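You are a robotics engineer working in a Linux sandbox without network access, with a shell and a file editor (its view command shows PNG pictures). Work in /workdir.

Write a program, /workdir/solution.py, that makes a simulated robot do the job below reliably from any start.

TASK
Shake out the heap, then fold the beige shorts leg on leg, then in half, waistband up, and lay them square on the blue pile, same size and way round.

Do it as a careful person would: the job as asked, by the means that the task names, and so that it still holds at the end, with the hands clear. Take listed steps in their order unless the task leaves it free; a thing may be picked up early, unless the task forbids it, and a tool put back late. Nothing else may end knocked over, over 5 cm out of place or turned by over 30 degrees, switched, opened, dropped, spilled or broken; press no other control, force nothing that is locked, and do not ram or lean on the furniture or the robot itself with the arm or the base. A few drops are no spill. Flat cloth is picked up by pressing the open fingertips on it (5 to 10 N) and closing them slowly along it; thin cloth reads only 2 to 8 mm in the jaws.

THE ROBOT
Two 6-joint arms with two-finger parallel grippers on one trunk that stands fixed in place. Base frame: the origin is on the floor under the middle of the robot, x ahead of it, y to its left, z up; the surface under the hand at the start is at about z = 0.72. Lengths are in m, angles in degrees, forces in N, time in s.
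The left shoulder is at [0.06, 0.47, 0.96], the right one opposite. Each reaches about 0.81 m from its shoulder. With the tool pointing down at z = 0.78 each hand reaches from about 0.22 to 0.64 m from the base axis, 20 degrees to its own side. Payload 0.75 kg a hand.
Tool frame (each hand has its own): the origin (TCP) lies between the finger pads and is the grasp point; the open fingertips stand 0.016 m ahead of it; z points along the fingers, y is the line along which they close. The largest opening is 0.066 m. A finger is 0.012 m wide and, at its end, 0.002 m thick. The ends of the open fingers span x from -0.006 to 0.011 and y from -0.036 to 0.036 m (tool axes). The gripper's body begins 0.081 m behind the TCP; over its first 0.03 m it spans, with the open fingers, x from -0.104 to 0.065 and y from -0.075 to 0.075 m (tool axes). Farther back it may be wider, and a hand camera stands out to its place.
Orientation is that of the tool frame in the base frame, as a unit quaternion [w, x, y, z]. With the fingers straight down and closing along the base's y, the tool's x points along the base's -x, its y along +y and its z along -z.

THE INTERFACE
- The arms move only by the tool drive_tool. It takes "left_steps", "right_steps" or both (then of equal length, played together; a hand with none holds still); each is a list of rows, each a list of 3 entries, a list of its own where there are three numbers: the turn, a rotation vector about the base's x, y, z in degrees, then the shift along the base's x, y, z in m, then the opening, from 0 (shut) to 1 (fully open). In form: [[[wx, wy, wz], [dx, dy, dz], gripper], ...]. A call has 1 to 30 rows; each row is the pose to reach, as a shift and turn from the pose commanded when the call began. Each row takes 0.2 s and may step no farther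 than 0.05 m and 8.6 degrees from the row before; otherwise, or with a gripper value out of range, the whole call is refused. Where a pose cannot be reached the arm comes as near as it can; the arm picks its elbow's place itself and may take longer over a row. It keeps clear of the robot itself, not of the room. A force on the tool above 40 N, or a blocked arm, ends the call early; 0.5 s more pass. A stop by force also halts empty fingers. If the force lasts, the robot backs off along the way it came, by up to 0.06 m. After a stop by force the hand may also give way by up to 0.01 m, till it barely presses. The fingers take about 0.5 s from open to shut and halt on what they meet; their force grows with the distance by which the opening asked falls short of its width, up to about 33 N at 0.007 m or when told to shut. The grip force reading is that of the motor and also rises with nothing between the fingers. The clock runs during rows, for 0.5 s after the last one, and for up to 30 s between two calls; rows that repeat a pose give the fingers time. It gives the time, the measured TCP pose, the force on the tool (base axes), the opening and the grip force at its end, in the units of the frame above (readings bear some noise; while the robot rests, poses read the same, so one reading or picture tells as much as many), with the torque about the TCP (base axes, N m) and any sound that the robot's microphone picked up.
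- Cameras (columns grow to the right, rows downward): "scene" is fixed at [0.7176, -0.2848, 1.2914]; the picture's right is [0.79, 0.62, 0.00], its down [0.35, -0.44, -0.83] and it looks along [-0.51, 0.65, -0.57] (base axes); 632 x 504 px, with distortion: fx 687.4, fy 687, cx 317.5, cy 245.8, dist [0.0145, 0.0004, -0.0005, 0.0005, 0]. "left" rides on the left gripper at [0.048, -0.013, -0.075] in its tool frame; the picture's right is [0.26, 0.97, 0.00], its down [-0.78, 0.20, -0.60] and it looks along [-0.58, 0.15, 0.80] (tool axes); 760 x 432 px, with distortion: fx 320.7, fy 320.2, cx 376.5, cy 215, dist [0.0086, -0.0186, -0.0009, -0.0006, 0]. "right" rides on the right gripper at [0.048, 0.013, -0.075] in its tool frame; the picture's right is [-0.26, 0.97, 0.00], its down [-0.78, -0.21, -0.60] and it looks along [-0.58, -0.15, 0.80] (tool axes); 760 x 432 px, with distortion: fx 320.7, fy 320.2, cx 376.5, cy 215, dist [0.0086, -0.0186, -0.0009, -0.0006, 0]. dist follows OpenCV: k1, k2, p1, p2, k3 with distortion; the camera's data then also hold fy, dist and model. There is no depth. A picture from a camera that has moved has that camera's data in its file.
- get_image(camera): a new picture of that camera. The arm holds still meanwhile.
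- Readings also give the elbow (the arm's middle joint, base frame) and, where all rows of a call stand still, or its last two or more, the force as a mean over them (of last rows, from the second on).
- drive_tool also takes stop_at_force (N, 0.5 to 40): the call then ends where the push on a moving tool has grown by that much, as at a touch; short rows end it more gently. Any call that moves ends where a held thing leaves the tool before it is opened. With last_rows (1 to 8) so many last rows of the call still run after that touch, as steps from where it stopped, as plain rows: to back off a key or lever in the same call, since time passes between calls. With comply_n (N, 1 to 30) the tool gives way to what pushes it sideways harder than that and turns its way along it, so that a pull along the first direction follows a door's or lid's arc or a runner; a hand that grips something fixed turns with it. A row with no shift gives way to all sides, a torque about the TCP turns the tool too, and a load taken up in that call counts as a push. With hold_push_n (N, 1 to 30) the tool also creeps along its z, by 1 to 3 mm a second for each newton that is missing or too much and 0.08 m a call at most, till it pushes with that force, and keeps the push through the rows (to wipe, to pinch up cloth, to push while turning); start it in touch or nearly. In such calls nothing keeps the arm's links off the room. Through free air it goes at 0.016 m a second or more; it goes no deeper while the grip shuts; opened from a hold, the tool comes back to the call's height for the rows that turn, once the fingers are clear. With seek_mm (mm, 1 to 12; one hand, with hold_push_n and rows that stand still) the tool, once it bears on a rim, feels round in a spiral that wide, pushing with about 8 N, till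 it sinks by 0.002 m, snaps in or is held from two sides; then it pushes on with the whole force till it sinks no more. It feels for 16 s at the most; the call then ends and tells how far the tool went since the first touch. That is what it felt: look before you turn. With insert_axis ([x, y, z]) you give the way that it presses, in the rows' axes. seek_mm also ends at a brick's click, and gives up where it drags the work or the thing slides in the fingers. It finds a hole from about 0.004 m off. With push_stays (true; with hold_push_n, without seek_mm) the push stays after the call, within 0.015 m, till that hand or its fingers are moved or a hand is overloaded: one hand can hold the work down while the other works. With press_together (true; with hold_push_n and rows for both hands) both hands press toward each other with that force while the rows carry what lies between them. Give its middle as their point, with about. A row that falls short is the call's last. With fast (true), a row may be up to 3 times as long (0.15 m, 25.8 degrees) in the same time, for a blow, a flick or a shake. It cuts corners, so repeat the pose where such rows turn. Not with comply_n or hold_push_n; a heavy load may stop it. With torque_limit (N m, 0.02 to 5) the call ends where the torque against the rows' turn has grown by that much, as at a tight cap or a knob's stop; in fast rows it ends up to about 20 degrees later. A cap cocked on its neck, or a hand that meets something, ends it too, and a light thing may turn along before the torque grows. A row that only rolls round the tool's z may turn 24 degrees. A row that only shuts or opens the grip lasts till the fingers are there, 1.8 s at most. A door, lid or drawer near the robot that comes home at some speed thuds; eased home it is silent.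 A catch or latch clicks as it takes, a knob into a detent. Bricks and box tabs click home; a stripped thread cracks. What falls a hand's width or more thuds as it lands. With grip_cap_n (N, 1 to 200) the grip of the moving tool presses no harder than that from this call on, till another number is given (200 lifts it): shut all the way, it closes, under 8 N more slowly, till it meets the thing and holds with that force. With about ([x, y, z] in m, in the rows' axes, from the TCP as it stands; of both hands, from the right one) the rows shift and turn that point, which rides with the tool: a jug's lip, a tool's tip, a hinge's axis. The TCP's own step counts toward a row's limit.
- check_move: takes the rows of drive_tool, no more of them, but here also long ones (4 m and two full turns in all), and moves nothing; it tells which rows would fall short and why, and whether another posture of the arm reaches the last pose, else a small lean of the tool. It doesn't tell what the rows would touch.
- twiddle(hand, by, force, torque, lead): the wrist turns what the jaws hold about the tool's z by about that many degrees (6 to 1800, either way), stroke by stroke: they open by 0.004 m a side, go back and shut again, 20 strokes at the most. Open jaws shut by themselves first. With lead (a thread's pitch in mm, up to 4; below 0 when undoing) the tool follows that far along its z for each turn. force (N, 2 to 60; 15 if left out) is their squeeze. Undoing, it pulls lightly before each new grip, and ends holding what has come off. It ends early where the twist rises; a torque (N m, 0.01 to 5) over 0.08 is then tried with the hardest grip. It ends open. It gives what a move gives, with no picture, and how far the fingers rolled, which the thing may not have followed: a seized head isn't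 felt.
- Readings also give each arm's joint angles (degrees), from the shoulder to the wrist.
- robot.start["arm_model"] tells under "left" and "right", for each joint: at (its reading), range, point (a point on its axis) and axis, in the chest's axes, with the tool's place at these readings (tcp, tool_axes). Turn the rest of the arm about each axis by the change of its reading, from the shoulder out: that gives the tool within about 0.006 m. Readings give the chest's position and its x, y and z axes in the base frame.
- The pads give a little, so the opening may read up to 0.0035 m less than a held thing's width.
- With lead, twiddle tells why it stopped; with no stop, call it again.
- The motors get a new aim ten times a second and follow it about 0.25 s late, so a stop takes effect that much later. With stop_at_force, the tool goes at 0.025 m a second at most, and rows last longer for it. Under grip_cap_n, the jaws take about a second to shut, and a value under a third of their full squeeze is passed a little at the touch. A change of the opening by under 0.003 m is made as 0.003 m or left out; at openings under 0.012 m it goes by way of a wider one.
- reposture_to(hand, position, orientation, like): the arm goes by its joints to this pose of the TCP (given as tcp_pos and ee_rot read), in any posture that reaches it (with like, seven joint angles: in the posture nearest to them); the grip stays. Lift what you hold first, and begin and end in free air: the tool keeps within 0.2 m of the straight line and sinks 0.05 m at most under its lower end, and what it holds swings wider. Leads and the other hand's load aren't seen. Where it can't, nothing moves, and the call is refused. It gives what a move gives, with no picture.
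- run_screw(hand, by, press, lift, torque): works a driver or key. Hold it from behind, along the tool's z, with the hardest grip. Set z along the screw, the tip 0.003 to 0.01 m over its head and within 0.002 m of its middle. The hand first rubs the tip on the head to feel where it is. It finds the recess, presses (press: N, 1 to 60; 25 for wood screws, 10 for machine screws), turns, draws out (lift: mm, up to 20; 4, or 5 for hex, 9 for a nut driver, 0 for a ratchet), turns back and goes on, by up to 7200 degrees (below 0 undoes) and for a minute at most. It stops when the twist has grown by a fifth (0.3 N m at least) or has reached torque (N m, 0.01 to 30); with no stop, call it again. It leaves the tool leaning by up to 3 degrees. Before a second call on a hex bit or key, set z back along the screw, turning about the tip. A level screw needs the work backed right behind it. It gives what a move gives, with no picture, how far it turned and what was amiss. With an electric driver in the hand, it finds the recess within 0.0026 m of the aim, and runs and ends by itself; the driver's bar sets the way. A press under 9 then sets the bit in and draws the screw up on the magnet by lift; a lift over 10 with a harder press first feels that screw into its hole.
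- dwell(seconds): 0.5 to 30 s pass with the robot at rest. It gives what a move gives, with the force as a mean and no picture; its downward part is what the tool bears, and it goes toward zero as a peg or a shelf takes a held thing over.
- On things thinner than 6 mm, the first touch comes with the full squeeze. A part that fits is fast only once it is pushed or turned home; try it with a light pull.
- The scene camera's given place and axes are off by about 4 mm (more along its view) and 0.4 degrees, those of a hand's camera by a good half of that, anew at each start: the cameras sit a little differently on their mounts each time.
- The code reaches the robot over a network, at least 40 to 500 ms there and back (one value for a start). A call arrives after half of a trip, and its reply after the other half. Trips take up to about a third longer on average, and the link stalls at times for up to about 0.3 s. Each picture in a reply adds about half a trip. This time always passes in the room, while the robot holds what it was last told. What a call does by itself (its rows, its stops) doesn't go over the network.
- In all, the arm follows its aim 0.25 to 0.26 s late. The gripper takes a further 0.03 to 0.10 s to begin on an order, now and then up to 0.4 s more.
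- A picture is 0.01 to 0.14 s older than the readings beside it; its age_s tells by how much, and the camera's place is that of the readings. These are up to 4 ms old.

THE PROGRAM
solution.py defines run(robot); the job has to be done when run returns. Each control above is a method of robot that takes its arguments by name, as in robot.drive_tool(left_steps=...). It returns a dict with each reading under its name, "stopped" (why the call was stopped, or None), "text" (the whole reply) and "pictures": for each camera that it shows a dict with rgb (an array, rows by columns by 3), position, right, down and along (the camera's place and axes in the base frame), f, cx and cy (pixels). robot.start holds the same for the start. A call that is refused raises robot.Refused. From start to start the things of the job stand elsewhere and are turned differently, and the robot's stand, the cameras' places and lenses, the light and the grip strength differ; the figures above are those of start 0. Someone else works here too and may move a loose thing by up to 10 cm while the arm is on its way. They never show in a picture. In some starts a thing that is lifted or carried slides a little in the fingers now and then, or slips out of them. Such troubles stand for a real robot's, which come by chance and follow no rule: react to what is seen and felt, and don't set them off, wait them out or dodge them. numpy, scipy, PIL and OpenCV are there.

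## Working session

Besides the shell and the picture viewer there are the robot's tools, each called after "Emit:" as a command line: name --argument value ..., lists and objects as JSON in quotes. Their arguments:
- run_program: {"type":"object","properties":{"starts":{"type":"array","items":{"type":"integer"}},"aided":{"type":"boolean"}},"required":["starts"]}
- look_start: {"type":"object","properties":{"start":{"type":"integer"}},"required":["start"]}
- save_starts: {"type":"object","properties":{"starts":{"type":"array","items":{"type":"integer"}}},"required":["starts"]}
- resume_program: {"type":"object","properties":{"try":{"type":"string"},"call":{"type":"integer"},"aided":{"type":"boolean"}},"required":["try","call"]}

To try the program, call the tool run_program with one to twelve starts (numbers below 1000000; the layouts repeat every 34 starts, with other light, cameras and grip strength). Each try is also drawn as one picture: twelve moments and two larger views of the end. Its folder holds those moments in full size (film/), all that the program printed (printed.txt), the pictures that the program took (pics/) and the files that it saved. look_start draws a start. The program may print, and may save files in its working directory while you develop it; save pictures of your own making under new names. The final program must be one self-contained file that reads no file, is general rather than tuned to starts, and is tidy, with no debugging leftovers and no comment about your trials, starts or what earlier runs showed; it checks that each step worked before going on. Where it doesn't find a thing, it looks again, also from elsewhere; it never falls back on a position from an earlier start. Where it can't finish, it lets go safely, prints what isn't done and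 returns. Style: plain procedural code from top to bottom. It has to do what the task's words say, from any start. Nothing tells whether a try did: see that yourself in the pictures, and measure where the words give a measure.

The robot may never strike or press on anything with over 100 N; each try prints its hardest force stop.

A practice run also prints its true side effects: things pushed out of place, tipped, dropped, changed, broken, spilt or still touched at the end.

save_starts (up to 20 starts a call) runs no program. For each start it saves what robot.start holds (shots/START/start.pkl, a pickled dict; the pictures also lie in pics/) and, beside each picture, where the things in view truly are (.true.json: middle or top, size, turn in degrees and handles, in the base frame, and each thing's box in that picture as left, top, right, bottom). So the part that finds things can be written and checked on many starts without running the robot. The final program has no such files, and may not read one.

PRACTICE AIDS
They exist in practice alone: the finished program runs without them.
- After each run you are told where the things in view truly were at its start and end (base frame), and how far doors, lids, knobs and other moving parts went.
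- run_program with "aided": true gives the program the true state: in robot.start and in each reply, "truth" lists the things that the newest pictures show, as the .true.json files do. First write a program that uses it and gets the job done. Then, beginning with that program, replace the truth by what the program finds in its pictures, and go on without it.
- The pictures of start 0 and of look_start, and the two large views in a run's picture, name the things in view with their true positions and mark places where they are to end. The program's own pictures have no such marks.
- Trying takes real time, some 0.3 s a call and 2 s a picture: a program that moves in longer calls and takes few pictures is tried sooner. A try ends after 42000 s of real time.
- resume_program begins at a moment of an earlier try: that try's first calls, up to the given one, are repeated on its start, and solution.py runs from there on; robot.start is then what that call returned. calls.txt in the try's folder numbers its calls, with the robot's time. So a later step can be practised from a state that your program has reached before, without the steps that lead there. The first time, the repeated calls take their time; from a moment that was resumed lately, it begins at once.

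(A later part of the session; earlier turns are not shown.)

```bash
cd /workdir/dev; sed -n 1,420p d_job.py
```

```text
# ---------------------------------------------------------------- looking

def picture(h):
    reply = S['robot'].get_image(camera=h)
    record(h, reply)  # DEV
    view = make_view(h, reply['pictures'][h])
    return settle(view) if 'board' in S['fit'] else view


def rest_way(h):
    p = np.array([0.33, 0.42 * SIDE[h], 1.08])
    return way(p, radial(h, p, 15, 60 * SIDE[h]), 1, 0.12, by_joints=True)


def look_way(h, xy, height, swing=0):
    """Waypoint from which the hand's camera sees xy from above, between its fingers."""
    for lean_to in azimuth(h, xy) + SIDE[h] * np.arange(swing, -41, -10):
        for lean in range(47, 100, 4):
            tool = orient(lean_to + 155 * SIDE[h], lean, lean_to)
            ray = tool.apply([-0.78, 0.13 * SIDE[h], 0.62])
            p = at(xy, TABLE) + ray * height / ray[2] - tool.apply([0.048, -0.013 * SIDE[h], -0.075])
            if reachable(h, p, tool, 0.025):
                return way(p, tool, 1, 0.12, by_joints=True)
    note('NO LOOK', h, xy)  # DEV
    return rest_way(h)


def look(targets, height, swings=(0,), parked=()):
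    """Pictures from above of each hand's target."""
    views = []
    for swing in swings:
        ways = {h: [look_way(h, xy, height, swing)] for h, xy in targets.items()}
        move({**ways, **{h: [rest_way(h)] for h in parked}}, hold=1)
        views += [picture(h) for h in targets]
    return views


def watch():
    """A picture of the pile and what lies beside it, from the right hand high on its own side."""
    wrist = at(SHOULDER['right'][:2] + 0.4 * towards(azimuth('right', S['pile'])), 1.38)
    tool = radial('right', wrist, 15 + np.degrees(np.arctan2(distance('right', S['pile']) - 0.53, 0.55)), -150)
    if (tool * S['right'][1].inv()).magnitude() > np.radians(5):
        move({'right': [way(wrist + HAND * tool.apply(UP), tool, 1, 0.12, by_joints=True)]}, hold=1)
    return picture('right')


def survey():
    """Looks round, calibrates the cameras and finds table, pile, heap and basket."""
    views = [make_view(h, start) for h, start in S['robot'].start['pictures'].items()]
    for rise in (0.0, 0.1):
        for x, y, z, lean, twist in SURVEY_POSES:
            move({h: [way([x, y * SIDE[h], z + rise], radial(h, [x, y * SIDE[h]], lean, twist * SIDE[h]), 1, 0.1)]
                  for h in HANDS}, hold=1)
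            views += [picture(h) for h in HANDS]
        table = guess_table(views)
        if table is None:
            continue
        S['fit']['table'] = table
        calibrate(views, (0.15, 0.08, 0.04))
        pile = find_pile(views)
        if pile is None:
            continue
        S['fit']['board'] = guess_board(views, fit_box(pile))
        calibrate(views, (0.04, 0.02))
        cloth, pile = find_cloth(views)[0], find_pile(views)
        if cloth is None or pile is None:
            continue
        S['pile'], S['middle'], S['basket'] = fit_box(pile), cells_of(cloth).mean(0), find_basket(views)
        S['shape'] = seen_from(place_of(S['pile']), outline(pile))
        S['clutter'] = np.zeros(MAP_SHAPE, bool) if S['basket'] is None else box_mask(S['basket'], 0.008)
        S['near'] = np.sort(box_corners(S['fit']['table'])[:, 0])[:2].mean()
        note('survey', S['near'], S['basket'], S['pile'], S['fit']['left'][6:].round(1), S['fit']['right'][6:].round(1))  # DEV
        return True
    return False


# ---------------------------------------------------------------- handling cloth

def touch_point(xy, tool, level=TABLE):
    """Where the TCP is when the fingertips touch this level at xy."""
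    axes = tool.as_matrix()
    tip = TIP_DEPTH * axes[:, 2]
    return at(xy - tip[:2], level - tip[2] - min(0.011 * axes[2, 0], -0.006 * axes[2, 0]))


def clears_clutter(p, tool):
    """Whether the gripper keeps off what else stands on the table."""
    body = p + tool.apply(GRIPPER)
    return not (sample(S['clutter'], body) & (body[:, 2] < TABLE + BASKET_HEIGHT + 0.005)).any()


def has_room(p, tool):
    """Whether the gripper and the wrist keep off the clutter and off the robot's own stand."""
    along = tool.apply(UP)[0]
    return p[0] - 0.07 * along > NEAREST and p[0] - 0.29 * along > NEAREST - 0.08 and clears_clutter(p, tool)


def clears_left_arm(left, p, tool):
    """Whether the right gripper keeps to the right of the left arm in its pose left."""
    wrist = (left[0] - 0.27 * left[1].apply(UP))[:2]
    body = p + tool.apply([[0, 0, -HAND], [-0.085, 0, -0.11]])
    return seen_from(np.r_[wrist, azimuth('left', wrist)], body[:, :2])[:, 1].max() < -0.095


def pinch_tool(h, places, yaws, leeway=30, best_lean=0, left=None):
    """The tool with level fingertips and about the best lean that reaches the places, its pads about along one of yaws."""
    choices = [(abs(off) * 20 / max(leeway, 1) + abs(lean - best_lean) + 25 * rank, yaw + off, lean)
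               for rank, yaw in enumerate(yaws) for off in range(-leeway, leeway + 1, 10) for lean in range(-36, 46, 4)]
    for _, yaw, lean in sorted(choices):
        tool = orient(yaw, lean, yaw if abs(wrap(yaw - azimuth(h, places[0]))) < 90 else yaw + 180)
        if all(has_room(p, tool) and reachable(h, p - 0.01 * UP, tool, 0.012) and (not left or clears_left_arm(left, p, tool))
               for p in (touch_point(xy, tool) for xy in places)):
            return tool
    return None


def edge_bite(h, point, outward, yaws, **limits):
    """A pinch over an edge: one finger pins the cloth, the other sweeps in from beside it."""
    start = point + outward * (HALF_OPENING - BITE)
    places = [start, start - outward * SWEEP]
    return places + [pinch_tool(h, places, yaws, **limits)]


def ridge_bite(h, edge, outward, yaw, inset, offs=range(0, 91, 10), left=None):
    """A pinch of all layers next to an edge: both fingers stand on the cloth, with the pads as near yaw as the arm allows."""
    for off in offs:
        place = edge - outward * max(inset, MARGIN + HALF_OPENING * towards(off)[1])
        tool = pinch_tool(h, [place], [yaw - SIDE[h] * off], 0, left=left)
        if tool is not None:
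            break
    return [place, place - 0.002 * outward, tool]


def corner_bite(h, corner, facing, depth, **limits):
    """A pinch across the tip of a corner."""
    inward = unit(sum(corner['edges']))
    place = corner['point'] + inward * (depth + corner['blunt'])
    return [place, place + 0.003 * inward, pinch_tool(h, [place], [heading(inward) + facing], 50, **limits)]


def holds(hands, least=0.0005, most=0.035):
    return all(least < S['reply'][h + '_width'] < most for h in hands)


def has_time():
    """Whether it is early enough to shake the shorts out once more."""
    return S['reply']['time_s'] < PATIENCE


def press(touch):
    """Sinks the fingertips of each hand onto its touch point till they push on the cloth."""
    for h in touch:
        S['sent'][h] = reading(h)
    push = {'hold': 7, 'tries': 1, 'hold_push_n': PUSH, 'insert_axis': [0, 0, -1]}
    if not move({h: [way(touch[h] + 0.012 * UP, rows=2)] for h in touch}, **push):
        move({h: [way(rows=3)] for h in touch}, **push)
    report('press', touch)  # DEV
    for h in touch:
        S[h][0] = at(S[h][0], measured(h)[0][2] - 0.005)
        S['sent'][h] = with_errors(h, *S[h][:2], -1)


def pinch(bites, cloth=None, opening=1.0, trust=1.0, level=TABLE):
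    """Presses the open fingertips down and closes them; a bite is where they land, where they meet, and the tool."""
    if any(tool is None for _, _, tool in bites.values()):
        note('no tool', {h: b[0].round(3) for h, b in bites.items()})  # DEV
        return False
    S['facing'].update({h: 90 * np.sign(tool.apply([-1, 0, 0])[1]) for h, (_, _, tool) in bites.items()})
    touch = {h: touch_point(start - SKID * towards(azimuth(h, start)), tool, level) for h, (start, _, tool) in bites.items()}
    ways = {}
    for h, (_, _, tool) in bites.items():
        back = -tool.apply(UP) if cloth is not None and tool.apply([1, 0, 0])[2] < 0 else UP
        above = way(touch[h] + 0.09 * back + 0.08 * UP, tool, 1, 0.11, by_joints=True)
        ways[h] = [above if turn == h else way() for turn in bites] + [way(touch[h] + 0.09 * back)]
    if not move(ways):
        return False
    tag('hover')  # DEV
    for h in bites if cloth is not None else ():
        shift = cloth_shift(picture(h), cloth, bites[h][0])
        if shift is None:
            return False
        touch[h][:2] += trust * shift
    move({h: [way(touch[h] + 0.055 * UP, grip=opening), way(touch[h] + 0.025 * UP)] for h in bites})
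    report('low', bites)  # DEV
    press(touch)
    meet = {h: S[h][0] + at(end - start, 0) for h, (start, end, _) in bites.items()}
    move({h: [way(meet[h], grip=0.15, rows=5), way(meet[h] + 0.006 * UP, grip=0)] for h in bites}, hold=1, grip_cap_n=200)
    report('shut', bites)  # DEV
    move({h: [way(meet[h] + 0.012 * UP, grip=0), way(rows=2), way(meet[h] + 0.05 * UP, rows=2)] for h in bites},
         grip_cap_n=SQUEEZE)
    report('lift', bites)  # DEV
    if not holds(bites, 0.0012):
        release(bites)
        return False
    return True


def release(hands, away=np.zeros(2), rise=0.0):
    """Opens the fingers, and on leaving wipes what stood up between them down towards away."""
    ways = {}
    for h in hands:
        p, tool = S[h][:2]
        ways[h] = []
        for far, up, grip, rows in ((0.01, 0.002 + rise, 0.55, 3), (0.04, 0.01 + rise, 0.55, 3), (0.048, 0.05, 0.55, 2),
                                    (0.03, 0.13, 1, 2)):
            pose = np.maximum(p + at(far * away, up), [min(p[0], NEAREST + 0.01), -1, 0]), tool
            if not (reachable(h, *pose) and clears_clutter(*pose)):
                pose = carry(h, pose[0] + GRIP_DEPTH * tool.apply(UP), tool_yaw(h), lean=30)['pose'][:2]
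            ways[h].append(way(*pose, grip, rows=rows))
    move(ways, grip_cap_n=200)


def set_back(hands, shift=np.zeros(2)):
    """Lowers what was just pinched onto the table again, and lets go."""
    move({h: [way(S[h][0] + at(shift, -0.035), rows=3)] for h in hands})
    release(hands)


def pinch_layers(bites, cloth, widths):
    """Pinches, and again with a hand whose jaws read outside its widths; whether all read thick enough in the end."""
    for attempt, depth in enumerate((0.0, 0.004, 0.011, 0.018)):
        amiss = {h: [point + depth * (not holds([h], widths[h][1])) * unit(end - start) for point in (start, end)] + [tool]
                 for h, (start, end, tool) in bites.items() if not holds([h], *widths[h][:1 if attempt == 3 else 2])}
        if not amiss:
            break
        held = [h for h in amiss if holds([h])]
        if held:
            set_back(held)
        pinch(amiss, cloth if len(amiss) == len(bites) else None)
    return all(holds([h], widths[h][0]) for h in bites)


def carry(h, tip, yaw, step=0.048, lean=0):
    """Waypoint that brings the fingertips to tip, or as far above it as the clutter asks for."""
    for rise in np.arange(0, 0.13, 0.01):
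        p, tool = reach_pose(h, np.r_[max(tip[0], STAND), tip[1], tip[2] + rise], yaw, lean)
        if all(clears_clutter(p + at(0.02 * towards(angle), -0.012), tool) for angle in range(0, 360, 90)):
            break
    return way(p, tool, step=step)


def tool_yaw(h):
    """The yaw that the hand's tool would have if it stood upright, counted on from the arm's own heading."""
    _, _, z, w = (S[h][1] * DOWN.inv()).as_quat()
    return azimuth(h, S[h][0]) + wrap(2 * np.degrees(np.arctan2(z, w)) - azimuth(h, S[h][0]))


def dangle(xy, z, step, twist=-80, swing=-30):
    """Waypoint for the left hand while the shorts hang from it."""
    return way(*reach_pose('left', at(xy, z), azimuth('left', xy) + twist, 42, swing), step=step, by_joints=True)


def shake(hands, times, hold=1):
    move({h: [way(S[h][0] - 0.1 * k * UP, step=0.12) for _ in range(times) for k in (1, 0)] for h in hands}, hold=hold)
    report('shake', hands)  # DEV
    return holds(hands)


def carry_between(span, stations):
    """Carries an edge between the hands; a station is its middle, its yaw, the row length and the tools' lean."""
    move({h: [carry(h, middle + at(SIDE[h] * span / 2 * towards(yaw + 90), 0), yaw + S['facing'][h], step, lean)
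              for middle, yaw, step, lean in stations] for h in HANDS})
    return holds(HANDS)


def fling(lane):
    """Shakes the shorts by their waistband, swings them out along the lane and draws them back to its start."""
    far = max((s for s in np.arange(0.2, 0.42, 0.01)
               if all(distance(h, within(lane, (s, SIDE[h] * WAIST_SPAN / 2))) < FARTHEST for h in HANDS)), default=0.2)
    stroke = np.interp(far, (0.25, 0.33), (0.35, 0.3))
    track = [(far - stroke, 1.31, 0.08, 57), (far, 1.27, stroke / 2.9, 66), (far + 0.008, 1.265, 0.1, 66),
             (far + 0.008, 1.16, 0.12, 63), (far - 0.03, 1.06, 0.12, 54), (0.13, 0.86, 0.07, 27), (0.03, 0.77, 0.045, 0),
             (0, TABLE + 0.012, 0.03, 0)]
    stations = [(at(within(lane, (s, 0)), z), lane[2], step, lean) for s, z, step, lean in track]
    if not (carry_between(WAIST_SPAN - 0.05, [([0.36, lane[1], 1.0], 0, 0.06, 30)])
            and carry_between(WAIST_SPAN, stations[:1]) and shake(HANDS, 3, 2)):
        return False
    note('fling', lane, float(far))  # DEV
    return carry_between(WAIST_SPAN, stations[1:])


def free_lane():
    """The place from which the table is free for the open shorts, between the pile and the basket."""
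    pile, basket = box_corners(S['fit']['board'])[2, 1], cells_of(S['clutter'])[:, 1].max(initial=-1)
    return np.array([max(0.31, S['near'] + 0.08), min(pile - 0.225, np.clip(basket + 0.19, 0.03, 0.07)), 5])


def put_down():
    """Shakes out what the hands still hold and draws it down onto the table; marks the held point as the next to take."""
    lane, held = free_lane(), [h for h in HANDS if holds([h])]
    if len(held) == 2:
        span = np.linalg.norm(fingertip('left') - fingertip('right'))
        carry_between(span, [(at(within(lane, (0.12, 0)), 1.0), 0, 0.06, 33)])
        release(['right'])
    for h in held[:1]:
        points = [at(within(lane, (s, -0.04)), TABLE + z) for s, z in CORNER_TRACK]
        move({OTHER[h]: [rest_way(OTHER[h])]})
        move({h: [carry(h, at(fingertip(h), max(fingertip(h)[2], 1.05)), tool_yaw(h)), carry(h, points[0], tool_yaw(h), 0.08)]})
        shake([h], 2)
        move({h: [carry(h, p, tool_yaw(h), 0.06) for p in points[1:]]})
        S['tip'], S['middle'] = (fingertip(h)[:2], -towards(lane[2])), within(lane, (0.16, 0))
        release([h], -towards(lane[2]))


# ---------------------------------------------------------------- making room

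def mark_basket(place):
    S['basket'][[0, 1, 4]] = place
    S['clutter'] = box_mask(S['basket'], 0.008)


def see_basket():
    """Looks for the basket about where it was left; whether it was seen."""
    tag('basket')  # DEV
    guess, shape = place_of(S['basket']), box_corners(S['basket'] * [0, 0, 1, 1, 0])
    for height, swing in ((0.5, 0), (0.58, -20)):
        seen = basket_evidence(look({'right': guess[:2]}, height, (swing,), ['left']))
        place = best_fit(seen, shape, guess, guess[:2], 0.3, 60)
        note('basket', place, [TR.get('work basket', {}).get(k) for k in ('centre', 'yaw')])  # DEV
        if seen[polygon_mask(within(place, shape))].mean() > 0.45:
            mark_basket(place)
            return True
    return False


def wall_pose(place):
    """The pose in which the right hand holds the near end of the basket's right wall when the basket is at place."""
    p = at(within(place, [0.05, 0] - S['basket'][2:4] / 2), TABLE + BASKET_HEIGHT - 0.014)
    tools = [orient(place[2], lean, place[2]) for lean in sorted(range(0, 57, 2), key=lambda lean: abs(lean - 32))]
    return p, next((tool for tool in tools if reachable('right', p, tool, 0.008)), tools[0])


def slide_basket(goal):
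    """The right hand slides the basket by its wall to the place goal; whether it was then seen there."""
    for _ in range(3):
        poses = [wall_pose(place) for place in np.linspace(place_of(S['basket']), goal, 5)]
        p, tool = poses[0]
        if move({'right': [way(p + 0.1 * UP, tool, 1, 0.11, by_joints=True), way(p + 0.05 * UP), way(p, rows=2)]}, tries=1):
            move({'right': [way(grip=0, rows=4)]}, hold=1, grip_cap_n=WALL_GRIP)
        if holds(['right']):
            move({'right': [way(*pose, step=0.03) for pose in poses[1:]]})
            mark_basket(goal)
        p, tool = S['right'][:2]
        move({'right': [way(grip=0.7, rows=3), way(p + 0.06 * (UP - tool.apply(UP)), rows=3)]}, grip_cap_n=200)
        if not see_basket():
            return False
        if np.linalg.norm(S['basket'][:2] - goal[:2]) < 0.025 and abs(S['basket'][4] - goal[2]) < 12:
            return True
    return False


def far_corner():
    """The place in the table's far right corner where the basket is out of the way."""
    table = S['fit']['table']
    return np.r_[within(place_of(table), ((table - S['basket'])[2:4] / 2 - 0.012) * [1, -1]), table[4]]


# ---------------------------------------------------------------- shaking out

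def see_heap(attempt):
    """Where the cloth lies and where the table is bare: from close by at a marked corner or the heap, else by both hands."""
    if attempt < 3:
        near = S['tip'][0] - 0.05 * S['tip'][1] if S['tip'] else S['middle']
        return find_cloth(look({'left': near}, 0.42 + 0.04 * attempt, (0, SWING), ['right']))
    views = look({h: S['middle'] + [0.01, 0.16 * SIDE[h]] for h in HANDS}, 0.52 + 0.02 * attempt)
    move({h: [rest_way(h)] for h in HANDS})
    return find_cloth(views)


def likely_corners(cloth, bare):
    """The corners of the cloth, the likeliest ends of the waistband first: one at the mark, then the sharpest."""
    corners = sorted(find_corners(cloth, bare), key=roundness)
    if not S['tip']:
        return corners
    marked = [c for c in corners if np.linalg.norm(c['point'] - S['tip'][0]) < 0.06 and sum(c['edges']) @ S['tip'][1] < 0]
    return marked + find_tip(cloth, *S['tip']) + corners


def take_first_corner():
    """The left hand pinches an end of the waistband; the right one fetches it if it is out of reach."""
    for attempt in range(5):
        tag('heap')  # DEV
        cloth, bare = see_heap(attempt)
        if cloth is None:
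            continue
        S['middle'], corners = cells_of(cloth).mean(0), likely_corners(cloth, bare)
        dev_corner(corners, (2, 3))  # DEV
        choices = ((h, corner, corner_bite(h, corner, facing, 0.016)) for corner in corners[:4]
                   for h, facing in (('left', 180), ('right', 0), ('right', 180)))
        h, corner, bite = next((choice for choice in choices if choice[2][2] is not None), (None,) * 3)
        if not (bite and pinch({h: bite}, cloth, 0.72, 0)):
            S['tip'] = S['tip'] if attempt < 2 else None
        elif h == 'right':
            put_down()
        elif attempt >= 2 or holds([h], most=ONE_CORNER):
            return True
        else:
            outward = -unit(sum(corner['edges']))
            S['tip'] = corner['point'] + 0.03 * outward, outward
            set_back([h], 0.03 * outward)
    return False


def far_corner_of(cloth, bare, goal, sizes):
    """The corner near goal that may end the waistband, whose other end the left hand holds; or None."""
    held = fingertip('left')
    for size in sizes:
        for corner in sorted(find_corners(cloth, bare, size), key=roundness):
            span, to_hand = np.linalg.norm(at(corner['point'], TABLE) - held), unit(held[:2] - corner['point'])
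            if (0.25 < span < 0.38 and max(edge @ to_hand for edge in corner['edges']) > 0.3
                    and np.linalg.norm(corner['point'] - goal) < 0.13 and roundness(corner) < 8):
                note('FOUND', size); dev_corner([corner], (2, 3), None, held)  # DEV
                return corner
    return None


def take_second_corner(mirrored):
    """Shakes the shorts from the left hand, lays them out in a curve and peels them back to pinch the waistband's far end."""
```

```bash
cd /workdir/dev; sed -n 420,814p d_job.py; cat devlib.py; cat e26.py; cat edit.py
```

```text
    """Shakes the shorts from the left hand, lays them out in a curve and peels them back to pinch the waistband's far end."""
    goal = np.array([max(0.33, S['near'] + 0.14), min(0.05, box_corners(S['fit']['board'])[:, 1].min() - 0.24)])
    shear, over_pile = np.array([[1, (0.05 - goal[1]) / 0.55], [0, 1]]), PILE_HEIGHT * (goal[1] < 0.05)
    if mirrored:
        goal, shear = np.array([0.515, min(goal[1], 0.02)]), np.diag([-0.92, 1])
    here, twist = S['left'][0], -inverse('left', *S['left'][:2])[0][5]
    S['tip'], S['middle'] = None, goal + [0.1, 0.08] @ shear
    top = dangle(goal + [0.055, 0.05] @ shear, 1.41 + over_pile, 0.08)
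    move({'left': [dangle(here[:2], here[2] + 0.1, 0.05, twist, 0), top], 'right': [way(), rest_way('right')]})
    if not shake(['left'], 2):
        return False
    move({'left': [dangle(goal + offset @ shear, z + share * over_pile, step) for offset, z, share, step in FAN_TRACK]})
    for stage, offset in enumerate(PEELING):
        move({'left': [dangle(goal + offset @ shear, 0.875, 0.04)]})
        if not holds(['left']):
            break
        tag('fan%s%d' % ('m' * mirrored, stage))  # DEV
        aim, height = ((0.02, -0.11), 0.43) if stage else ((-0.01, -0.075), 0.4)
        cloth, bare = find_cloth(look({'right': goal + aim - [0.1 * mirrored, 0]}, height))
        corner = None if cloth is None else far_corner_of(cloth, bare, goal, (7, 4) if stage > 1 else (7,))
        corner = dev_take(corner, mirrored, stage)  # DEV
        if corner and pinch({'right': corner_bite('right', corner, 0, 0.018, best_lean=28)}, cloth, 0.72):
            S['facing'] = {'left': 90, 'right': 90}
            return holds(HANDS)
    return False


def lay_flat(unroll):
    """Flings the shorts out and lets go; the right hand may first draw them on to unroll. Gives the waistband's ends."""
    lane = free_lane()
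    S['middle'] = within(lane, (0.1, 0))
    if not fling(lane):
        return None
    ends = np.array([fingertip(h)[:2] + [-0.03, INSET * SIDE[h]] for h in HANDS])
    if not unroll:
        release(HANDS, BACK)
        return ends
    drag = 0.05 * towards(lane[2] - 90)
    release(['left'], BACK)
    move({'right': [way(S['right'][0] + at(drag, 0.006), rows=4)]})
    release(['right'], BACK)
    return ends + 0.7 * drag


def coverage(bare, left, right):
    """The share of the table that is covered, of what open shorts would cover behind a waistband with these ends."""
    shape = [(0.0, 0.18), (0.2, 0.24), (0.4, 0.24), (0.4, -0.24), (0.2, -0.24), (0.0, -0.18)]
    return 1 - bare[polygon_mask(within(np.r_[(left + right) / 2, heading(left - right) - 90], shape))].mean()


def shake_out():
    """From the heap to shorts that lie open with their waistband towards the robot; gives them and their centre line."""
    if not (take_first_corner() and any(take_second_corner(mirrored) for mirrored in (False, True) if holds(['left']))):
        return None
    ends = lay_flat(True)
    for attempt, (least_cover, least_width) in enumerate(((1.0, 1.0), (0.9, 0.368), (0.89, 0.362), (0.87, 0.355))):
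        if ends is None:
            break
        tag('flat')  # DEV
        cloth, bare = find_cloth(look({h: S['middle'] + [0.01, 0.16 * SIDE[h]] for h in HANDS}, 0.58))
        if cloth is None:
            break
        left, right = ends = waist_ends(cloth, *ends)
        width, across, down = np.linalg.norm(left - right), unit(left - right), towards(heading(left - right) - 90)
        waist, covered = edge_point(cloth, (left + right) / 2, -down), coverage(bare, left, right)
        length = (edge_point(cloth, waist + (RISE + LEG) * down, down, 0.07) - waist) @ down
        note('flat', left, right, float(width), float(covered)); truth('flat'); note('centre', waist, float(length))  # DEV
        S['tip'] = left, unit(across - down)
        if length > 0.42 and covered > least_cover and least_width < width < 0.395:
            return cloth, waist, down, length
        if attempt == 3 or covered < 0.8 or width > 0.4 or attempt and length < 0.42:
            break
        bites = {h: edge_bite(h, end - SIDE[h] * across * INSET, -down, [heading(-SIDE[h] * across)]) for h, end in zip(HANDS, ends)}
        if pinch(bites, cloth):
            ends = lay_flat(attempt and width < 0.362)
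    return None


# ---------------------------------------------------------------- folding

def free_table(overlap):
    """How far each cell lies from the table's edge, the basket and the board, whose rim may be overlapped."""
    return depth_in(box_mask(S['fit']['table']) & ~S['clutter'] & ~box_mask(S['fit']['board'], -overlap))


def clearance(room, place, corners):
    """The least room along the outline with these corners at a place."""
    return sample(room, within(place, np.linspace(corners, np.roll(corners, 1, 0), 6))).min()


def doubled_place():
    """Where the doubled shorts are to lie: as near as there is room to where both hands reach their fold line best."""
    room = free_table(0.04)

    def cost(place):
        return (((place - HANDIEST) / [0.03, 0.04, 6]) ** 2).sum() + 3 * np.exp(-clearance(room, place, DOUBLED * [1, 1.1]) / 0.02)

    return min((np.array([x, y, turn]) for x in np.arange(0.56, 0.63, 0.01) for y in np.arange(-0.04, 0.2, 0.01)
                for turn in range(85, 110, 3)), key=cost)


def folded_place():
    """Where the corner between both folds is to lie so that the shorts trail from there square onto the pile."""
    room, goal, final = free_table(0.01), box_corners(S['pile'])[1], S['pile'][4]

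    def cost(place):
        length = np.linalg.norm(goal - place[:2])
        steer = 0.19 * (final - place[2]) / length
        astray = wrap(heading(goal - place[:2]) - (final + place[2]) / 2 - 123 - steer)
        far_left, far_right, near_right = within(place, [(0.335, -0.02), (0.335, -0.25), (0, -0.25)])
        margins = np.r_[clearance(room, place, [(0, 0), (0.34, 0), (0.34, -0.2), (0.26, -0.31), (0, -0.3)]),
                        near_right[0] - NEAREST, 0.77 - distance('left', far_left), 0.77 - distance('right', far_right)]
        return np.exp(-margins / 0.02).sum() + (steer / 25) ** 2 + (astray / 12) ** 2 + length

    return min((np.array([x, y, turn]) for x in np.arange(0.28, 0.52, 0.015) for y in np.arange(0.04, 0.46, 0.015)
                for turn in range(-45, 11, 5)), key=cost)


def hang_and_lay(span, track, lane, lean):
    """Lifts the line between the hands till both halves hang from it, then lays them down along the lane to its start."""
    tips = [fingertip(h)[:2] for h in HANDS]
    here = np.r_[np.mean(tips, 0), heading(tips[0] - tips[1]) - 90]
    S['facing'] = {h: tool_yaw(h) - here[2] for h in HANDS}
    turning = np.linspace(here, np.r_[within(lane, (0.2 * np.sign(track[0][0]), 0)), lane[2]], 5)
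    rising = [(at(turning[1], 0.97), turning[1, 2], 0.05, lean)] + [(at(p, 1.17), p[2], 0.07, 0) for p in turning[2:]]
    if not (carry_between(span, rising) and shake(HANDS, 2, 2)):
        return False
    report('hung'); note('span', float(span), float(np.linalg.norm(fingertip('left') - fingertip('right'))))  # DEV
    scale = min(1, (within(lane, (0, span / 2))[0] - STAND) / max(-track[0][0] * towards(lane[2])[0], CELL))
    return carry_between(span, [(at(within(lane, (scale * s, 0)), TABLE + z), lane[2], step, lean) for s, z, step in track])


def take_inseams(waist, down):
    """The right hand draws the waistband up till the left one can pinch both legs; gives how far from their hems it did."""
    across = towards(heading(down) + 90)
    for x, height in PULLS:
        tag('gap%d' % PULLS.index((x, height)))  # DEV
        top = waist + (x - waist[0]) * down
        hem = top + np.sqrt((RISE + LEG - 0.06) ** 2 - height ** 2) * down
        move({'right': [carry('right', at(xy, TABLE + height), tool_yaw('right'), 0.035) for xy in ((S['right'][0][:2] + top) / 2, top)]})
        report('pull', ['right'])  # DEV
        if not holds(['right']):
            break
        views = look({'left': hem - 0.027 * down}, 0.41, (10,))
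        cloth, bare = find_cloth(views)
        if cloth is None:
            continue
        seam = find_inseam(views[0], edge_point(cloth, hem, down, 0.07), down)
        ends = np.array([edge_point(cloth, seam + side * across, down) for side in (0.04, -0.04)])
        inset = HEM + np.ptp(ends @ down) / 2
        line = ends.mean(0) - inset * down + np.outer(np.arange(-0.04, 0.041, CELL), across)
        gap = line[sample(bare, line)]
        middle = (gap if len(gap) else line).mean(0)
        note('inseams', ends.mean(0), float(height), seam, middle, len(gap) * CELL, 'hem', seen_from(np.r_[hem, heading(down)], middle))  # DEV
        if len(gap) * CELL > WIDEST_GAP:
            continue
        if pinch({'left': [middle, middle - 0.002 * down, pinch_tool('left', [middle], [heading(down)], 20)]}):
            if holds(['left'], BOTH_HEMS, BULKY if (x, height) in PULLS[:2] else 0.035):
                return inset + np.ptp(ends @ down) / 4
            set_back(['left'])
    return None


def fold_legs(cloth, waist, down, length):
    """Takes the shorts up by their centre line, so that leg falls on leg, and lays them down; gives where."""
    bite = ridge_bite('right', waist + 0.004 * towards(heading(down) + 90), -down, heading(down), 0.042)
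    if not pinch_layers({'right': bite}, cloth, {'right': (WHOLE_BAND, BULKY)}):
        return None
    length -= (fingertip('right')[:2] - waist) @ down
    inset = take_inseams(waist, down)
    if inset is None:
        return None
    span, place = length - inset, doubled_place()
    lane = np.r_[within(place, (LEG - inset - span / 2 - 0.007, 0.044)), place[2] - 90]
    if not hang_and_lay(span + SLACK, LEG_TRACK, lane, 0):
        return None
    report('laid'); note('place', place)  # DEV
    S['tip'], S['middle'] = (within(place, DOUBLED[-1]), towards(place[2] + 135)), within(place, (-0.06, 0.14))
    release(HANDS, towards(place[2] - 90), 0.004)
    return place


def fold_bites(ends, place):
    """The bites at both ends of the fold line; the left hand turns aside so that the right one has its pads along it."""
    across, yaw = towards(place[2] + 90), place[2] - 90
    inners = [ridge_bite('left', ends[0], -across, yaw, MARGIN, [off]) for off in range(0, 57, 8)]
    for offs in ((0, 10), (20,), (30,), range(40, 91, 10)):
        for inner in (bite for bite in inners if bite[2] is not None):
            left = touch_point(inner[0] + 0.012 * across, inner[2]), inner[2]
            outer = ridge_bite('right', ends[1], across, yaw, 0.046, offs, left)
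            if outer[2] is not None:
                dev_bites(inner, outer)  # DEV
                return {'left': inner, 'right': outer}
    return None


def take_fold_line(planned):
    """The hands pinch all layers at both ends of the line that halves the doubled shorts, if these lie neatly."""
    for attempt in range(2):
        tag('doubled')  # DEV
        cloth, _ = find_cloth(look(dict(zip(HANDS, within(planned, [(0.09, 0.19), (-0.26, 0.15)]))), 0.55 + 0.04 * attempt))
        if cloth is None:
            continue
        place = fold_corner(cloth & ~S['clutter'], planned)
        ends = [edge_point(cloth, within(place, end), towards(place[2] + side))
                for end, side in (((-SLANT, 0), -90), ((SLANT, 0.27), 90))]
        note('doubled', place, seen_from(place, ends), 'true', seen_from(place, np.array(dev_corners())[:, :2]))  # DEV
        note('misfit', float(doubled_misfit(cloth, place)))  # DEV
        bites = fold_bites(ends, place)
        if bites is None or doubled_misfit(cloth, place) > CRUMPLED and has_time():
            return False
        if pinch_layers(bites, cloth, BOTH_LEGS) or holds(HANDS):
            return True
        for h in HANDS:
            if holds([h]):
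                set_back([h])
    return False


def lay_in_half():
    """Lets the shorts fall in half from the fold line between the hands, and lays them down, waistband on top; gives where."""
    span, place = np.linalg.norm(fingertip('left') - fingertip('right')), folded_place()
    if not hang_and_lay(span + SLACK / 2, HALF_TRACK, np.r_[within(place, (0, -0.135)), place[2]], 33):
        return None
    report('over'); note('place', place)  # DEV
    S['middle'] = within(place, (0.13, -0.14))
    release(['right'], towards(place[2] - 135), 0.004)
    return place


def see_folded(corner):
    """Where the folded shorts lie, whose corner the left hand holds, and whether their outline is about the pile's."""
    tag('folded')  # DEV
    hand = np.r_[fingertip('left')[:2], corner[2]]
    guess = np.r_[within(hand, S['pile'][2:4] * [0.5, -0.5] - [0.03, -0.04]), corner[2]]
    behind_hand = box_mask(np.r_[within(hand, (0, 0.1)), 0.28, 0.4, corner[2]])
    for height in (0.56, 0.62):
        views = look({'right': S['middle'] + [0.02, 0.03]}, height)
        cloth, place = find_cloth(views)[0], find_shape(views, guess, hand[:2], 1)
        if cloth is not None:
            note('folded', place, 'grip', seen_from(place, hand[:2]), misfit(cloth, within(place, S['shape']), behind_hand)); truth('folded')  # DEV
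            return place, (misfit(cloth, within(place, S['shape']), behind_hand) < UNTIDY).all()
    return guess, False


def fold_half(doubled):
    """Folds the doubled shorts in half; gives where they lie and whether they are neat."""
    corner = lay_in_half() if take_fold_line(doubled) else None
    return (None, False) if corner is None else see_folded(corner)


def abandon(place):
    """Lets go of untidily folded shorts where the left hand reaches their waistband's upper corner, and marks that."""
    S['tip'], shift = (within(place, (0.14, -0.045)), towards(place[2] - 35)), np.zeros(2)
    if distance('left', S['tip'][0]) > FARTHEST - 0.05:
        shift = 0.04 * towards(place[2] + 135)
        move({'left': [carry('left', fingertip('left') + at(shift, 0.005), tool_yaw('left'), 0.02)]})
    S['tip'] = S['tip'][0] + shift, S['tip'][1]
    release(['left'], towards(place[2] + 165), 0.004)


# ---------------------------------------------------------------- stacking

def see_pile():
    """Finds where the pile's top is now; whether it was seen."""
    tag('pile')  # DEV
    guess = place_of(S['pile'])
    for swing in (SWING / 2, 0, SWING):
        kind = top_view(look({'left': guess[:2]}, 0.58, (swing,), ['right'])[0], TABLE + PILE_HEIGHT - 0.005)
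        seen = np.float32(np.isin(kind, (BLUE, GREY_BLUE))) - (kind == GREEN) - np.float32(0.8) * (kind == TAN)
        place = best_fit(seen, S['shape'], guess, guess[:2], 0.3, 60)
        note('pile', place - guess, float(seen[polygon_mask(within(place, S['shape']))].mean()))  # DEV
        if seen[polygon_mask(within(place, S['shape']))].mean() > 0.4:
            S['pile'][[0, 1, 4]] = place
            S['fit']['board'][:2] += (place - guess)[:2]
            return True
    return False


def tow_path(lead, place, jerk=0):
    """Where to draw the point lead so that the cloth trails from place onto the pile: the places on the way, and the miss."""
    grip, goal = seen_from(place, lead), place_of(S['pile']) + SPRING_BACK
    arm = grip - HEAVIEST
    trail = np.linalg.norm(arm) + 0.007 / np.linalg.norm(arm)

    def follow(x):
        points, turns = [lead], [place[2] + jerk * min(x[0] / 0.2, 1)]
        for steer in np.interp(np.linspace(0, 5, 20), range(6), x[1:]):
            points.append(points[-1] + x[0] / 20 * towards(turns[-1] + heading(arm) + steer))
            turns.append(turns[-1] + x[0] / 20 * (np.degrees(towards(steer)[1] / trail) + DRIFT))
        last = np.r_[within(np.r_[points[-1], turns[-1]], -grip), turns[-1]]
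        return np.c_[points, turns], (last - goal) * [1, 1, 0.003]

    length = np.linalg.norm((goal - place)[:2]) + 0.01
    best = least_squares(lambda x: np.r_[follow(x)[1] / 0.003, x / [0.3, 60, 60, 60, 50, 35, 25]], np.r_[length, np.zeros(6)],
                         bounds=([0] + [-60] * 6, [1.7 * length + 0.05] + [60] * 6), x_scale=[0.1] + [20] * 6, max_nfev=30)
    track, miss = follow(best.x)
    return track, np.linalg.norm(miss)


def tow(place):
    """Draws the folded shorts onto the pile by what the left hand holds, steering by the right hand's camera."""
    slope, grip = depth_in(box_mask(S['pile'])), seen_from(place, fingertip('left')[:2])
    yaw, lag = tool_yaw('left') - place[2], np.zeros(2)
    tag('carry')  # DEV
    for step, rows in enumerate((5, 5, 6, 7, 9, 13, 20)):
        lead = fingertip('left')[:2]
        track, miss = tow_path(lead, place, JERK * (step == 0))
        if np.linalg.norm(track[-1, :2] - lead) < 0.005 or not holds(['left']):
            break
        stops = track[rows:0:-max(1, int(0.035 / np.linalg.norm(track[1, :2] - lead)))][::-1]
        heights = TABLE + np.interp(sample(slope, stops), (-0.12, -0.06), (0.035, PILE_HEIGHT + LIFT))
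        move({'left': [carry('left', at(stop[:2] + lag, z), yaw + stop[2]) for stop, z in zip(stops, heights)]})
        hand = np.r_[fingertip('left')[:2], stops[-1, 2]]
        lag = np.clip(lag + (stops[-1] - hand)[:2], -0.012, 0.012)
        place = find_shape([watch()], np.r_[within(hand, -grip), hand[2]], hand[:2], 4, lifted=True)
        note('towed', float(miss), 'aim', stops[-1], 'hand', fingertip('left'), 'seen', place, 'grip', seen_from(place, hand[:2]))  # DEV
    move({'left': [carry('left', at(fingertip('left')[:2] + lag, TABLE + PILE_HEIGHT + 0.024), yaw + place[2], 0.02)]})
    release(['left'], towards(place[2] + 165), 0.004)
    return place


def towing_bite(place):
    """The left hand's pinch over the fold, next to the left edge of the folded shorts."""
    corner = within(place, S['pile'][2:4] * [-0.5, 0.5] - [0, 0.04])
    return edge_bite('left', corner, -towards(place[2]), [place[2] + 90, place[2] - 90])


def stack(place):
    """Brings the folded shorts square onto the pile; gives None when they lie there, else what is amiss."""
    if seen_from(place, fingertip('left')[:2]) @ [-1, 1] < LEVER and towing_bite(place)[2] is not None:
        note('REGRIP')  # DEV
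        release(['left'], towards(place[2] + 165), 0.004)
    for attempt in range(4):
        if holds(['left']):
            place = tow(place)
        tag('end')  # DEV
        views = look({'left': place[:2]}, 0.56, (SWING, 0), ['right'])
        place = find_shape(views, place, place[:2], 0.3)
        miss = np.abs(seen_from(place_of(S['pile']), within(place, S['shape'])) - S['shape']).max()
        note('stacked', place - place_of(S['pile']), float(miss), TR.get('folded blue shorts', {}).get('centre')); truth('end')  # DEV
        if miss < NEAT:
            blue = np.all([top_view(view, TABLE + PILE_HEIGHT / 2) == BLUE for view in views], axis=0)
            return 'the blue pile has shifted' if blobs(blue & box_mask(S['pile'], 0.12) & ~box_mask(S['pile'], 0.02)) else None
        bite = towing_bite(place)
        if attempt == 3 or tow_path(bite[1], place)[1] > 0.4 * miss:
            break
        pinch({'left': bite}, level=TABLE + (PILE_HEIGHT + 0.01) * sample(box_mask(S['pile'], 0.015), bite[1]))
    return 'the folded shorts lie %.1f cm off the pile' % (100 * miss)


# ---------------------------------------------------------------- the job

def fold_and_stack():
    """Gives None when the shorts lie folded on the pile, else what is left undone."""
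    while has_time():
        flat = shake_out()
        doubled = fold_legs(*flat) if flat else None
        place, neat = fold_half(doubled) if doubled is not None and see_pile() else (None, False)
        if neat:
            return stack(place)
        if place is not None and not has_time():
            return stack(place) or 'the shorts lie on the pile, but they are not folded neatly'
        if place is not None:
            abandon(place)
        put_down()
    return 'the shorts could not be folded neatly, and they are not on the pile'


def do_job():
    """Gives a list of what is left undone."""
    if not survey():
        return ['the table, the pile or the heap was not found, so the shorts are neither folded nor stacked']
    if S['basket'] is None:
        return [fold_and_stack()]
    home = place_of(S['basket'])
    slide_basket(far_corner())
    undone = [fold_and_stack()]
    see_basket()
    if not slide_basket(home):
        undone.append('the basket was not seen back in its place')
    return undone


def run(robot):
    S.update(robot=robot, reply=robot.start, tip=None, facing={},
             fit={'scene': np.zeros(6), 'left': np.zeros(12), 'right': np.zeros(12)})
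    S['sent'] = {h: reading(h) for h in HANDS}
    for h in HANDS:
        S[h] = measured(h) + [1.0]
    dev_start()  # DEV
    undone = do_job()
    move({h: [rest_way(h)] for h in HANDS})
    for what in filter(None, undone):
        print('Not done: %s.' % what)
import time,pickle,warnings
warnings.filterwarnings('ignore')
T0=time.time(); TR={}; LOG=[]; D={'tag':'survey'}
def note(*a):
    with open('log.txt','a') as f: print('[%d|%.1f]'%(time.time()-T0,S['reply']['time_s']),*[np.round(x,3).tolist() if isinstance(x,(np.ndarray,float)) else x for x in a],file=f)
def report(tag,hands=HANDS):
    r=S['reply']
    for h in hands:
        m=measured(h); note(tag,h,m[0],'err',np.round((m[0]-S[h][0])*1000).astype(int),'r',np.round(np.degrees((S[h][1].inv()*m[1]).as_rotvec()),1),'Fz',r[h+'_force'][2],'w',r[h+'_width']*1000,'g',r[h+'_grasp_force'])
def absorb(r):
    for t in r.get('truth',[]) or []:
        if t['name'].startswith('folded') and t['centre'][2]<0.745: continue
        TR[t['name']]=t
def truth(tag=''):
    t=TR.get('beige shorts')
    if t: note('  TRUTH',tag,t['own_corners'],'neck',t['neck'],'top',t['top_z'],'open',t['lies_open'],{k:v for k,v in t.items() if k not in('name','box','own_corners','neck','centre','top_z','lies_open','corners')} or '',t['corners'] if tag in('folded','end') else '')
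    return t
def tag(t): D['tag']=t
def record(h,r,tag=None):
    absorb(r)
    LOG.append(dict(h=h,tag=tag or D['tag'],truth=dict(TR),t=S['reply']['time_s'],reply={k:v for k,v in S['reply'].items() if k not in('pictures','text','truth')}))
    pickle.dump(LOG,open('log.pkl','wb'))
    pickle.dump({k:v for k,v in S.items() if k in('fit','near','shape','basket','pile','middle','hints')},open('state.pkl','wb'))
def snap(h,tag):
    r=S['robot'].get_image(camera=h); record(h,r,tag); return truth(tag) if any(t['name']=='beige shorts' for t in r.get('truth') or []) else None
def dev_start():
    robot=S['robot']
    for h in HANDS+('scene',): record(h,robot.start,'start')
    D['v']=v=int(abs(robot.start['left_tcp_pos'][0])*1e4); globals().update(variant(v)); note('start',v,variant(v))
def dev_corner(corners,idx,every=None,held=None):
    t=TR.get('beige shorts')
    def miss(c): return min(np.linalg.norm(c['point']-t['own_corners'][i][:2]) for i in idx) if t else 0
    truth(D['tag'])
    for c in (corners if every is None else every)[:6]: note('   corner','*' if miss(c)<.033 else ' ',c['point'],*(('tip',) if 'angle' not in c else (round(c['angle']),'round',round(roundness(c),1))),'span',0. if held is None else float(np.linalg.norm(at(c['point'],TABLE)-held)))
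    if corners and miss(corners[0])>0.033: note('VISION WRONG',corners[0]['point'])
    return [c for c in corners if miss(c)<=0.033]
def dev_corners(): return TR['beige shorts']['own_corners']+[TR['beige shorts']['neck']] if 'beige shorts' in TR else np.zeros((4,3))
def dev_hang(): pass
def dev_bites(*a): note('bites',[(b[0].round(3).tolist(),None if b[2] is None else (round(heading(b[2].apply([-1,0,0]))),round(np.degrees(np.arccos(-.99999*b[2].apply(UP)[2]))))) for b in a])
def dev_astray(a,attempt): return a
def dev_take(c,m,s): return c
DEV_END=620
def variant(v):
    return {'LEVER':0.3} if v%2==0 else {}
class DevStop(Exception): pass
_record=record
def record(*a):
    _record(*a)
    if S['reply']['time_s']>DEV_END+60*(D['tag'] in('basket','carry','end','final')) and not globals().get('MOCK'): raise DevStop
_so=shake_out
def shake_out():
    D['restarts']=D.get('restarts',-1)+1; note('PASS',D['restarts'])
    return _so()
_fs=fold_and_stack
def fold_and_stack():
    r=_fs(); note('RESULT',r); return r
_run=run
def run(robot):
    try: _run(robot)
    except DevStop: print('dev stop')
import re
def swap(s,name,new):
    m=re.search(r'^def %s\(.*?(?=^def |^# ----|\Z)'%name,s,re.S|re.M); assert m,name
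    return s[:m.start()]+(new.strip('\n')+'\n\n\n' if new else '')+s[m.end():]
def rep(s,a,b):
    assert s.count(a)==1,(s.count(a),a)
    return s.replace(a,b)
```

```bash
cd /workdir/runs; ls | sed 's/_.*//' | sort | uniq -c | tr '\n' ' '; echo; grep -h -A3 "FOUND" 033_start*/log.txt | head -20; cat ../dev/t_fc2.py | head -60
```

```text
      1 004       1 005       3 006      12 007      12 008      12 009       1 010       1 011      12 012       1 013      12 014      12 015      12 016      12 017      12 018      12 019      12 020      12 021      12 022      12 023      12 024      12 025      12 026      12 027      12 028      12 029      12 030      12 031      12 032      12 033      12 034 
import pickle,numpy as np,collections
R=pickle.load(open('/workdir/tmp/fc.pkl','rb'))
def pick(r,z,lim=8): return min((k for k in r['cs'][z] if .24<k['span']<.38 and k['to']>.3 and np.linalg.norm(k['g'])<.13 and k['r']<lim),key=lambda k:k['r'],default=None)
def res(k): return '-' if k is None else 'ok' if k['miss']<.033 else 'BAD'
for first in(True,False):
  for tag in('fan3','fan16','fan26'):
    Q=[r for r in R if r['first']==first and r['tag']==tag]
    print(first,tag,len(Q),dict(collections.Counter(res(pick(r,7)) for r in Q)),'| then',[(z,lim,dict(collections.Counter(res(pick(r,z,lim)) for r in Q if pick(r,7) is None))) for z,lim in((4,8),(3,8),(3,5))])
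for r in R:
    if r['first'] and r['tag']!='fan3': print(r['id'],r['tag'],[(res(pick(r,z)),round(pick(r,z)['r'],1) if pick(r,z) else '') for z in(7,4,3)])
print()
for first in(True,False):
  for tag in('fan3','fan16','fan26'):
    w=np.array([r['w'] for r in R if r['first']==first and r['tag']==tag]); print(first,tag,np.percentile(w,[2,25,50,75,98],axis=0).T.round(2).tolist())
g=collections.defaultdict(str)
for r in R:
    if r['id'].startswith('32:') and not r['first']: k=pick(r,7) or pick(r,4); g[r['id'].split('@')[0]]+=(' ' if r['tag']=='fan3' else '')+res(k)[0]
for k,v in g.items(): print(k,v)
print([(r['id'],pick(r,7)['g'].round(2).tolist(),round(pick(r,7)['span'],2),round(pick(r,7)['r'],1),round(pick(r,7)['miss'],2)) for r in R if res(pick(r,7))=='BAD'][::3])
```

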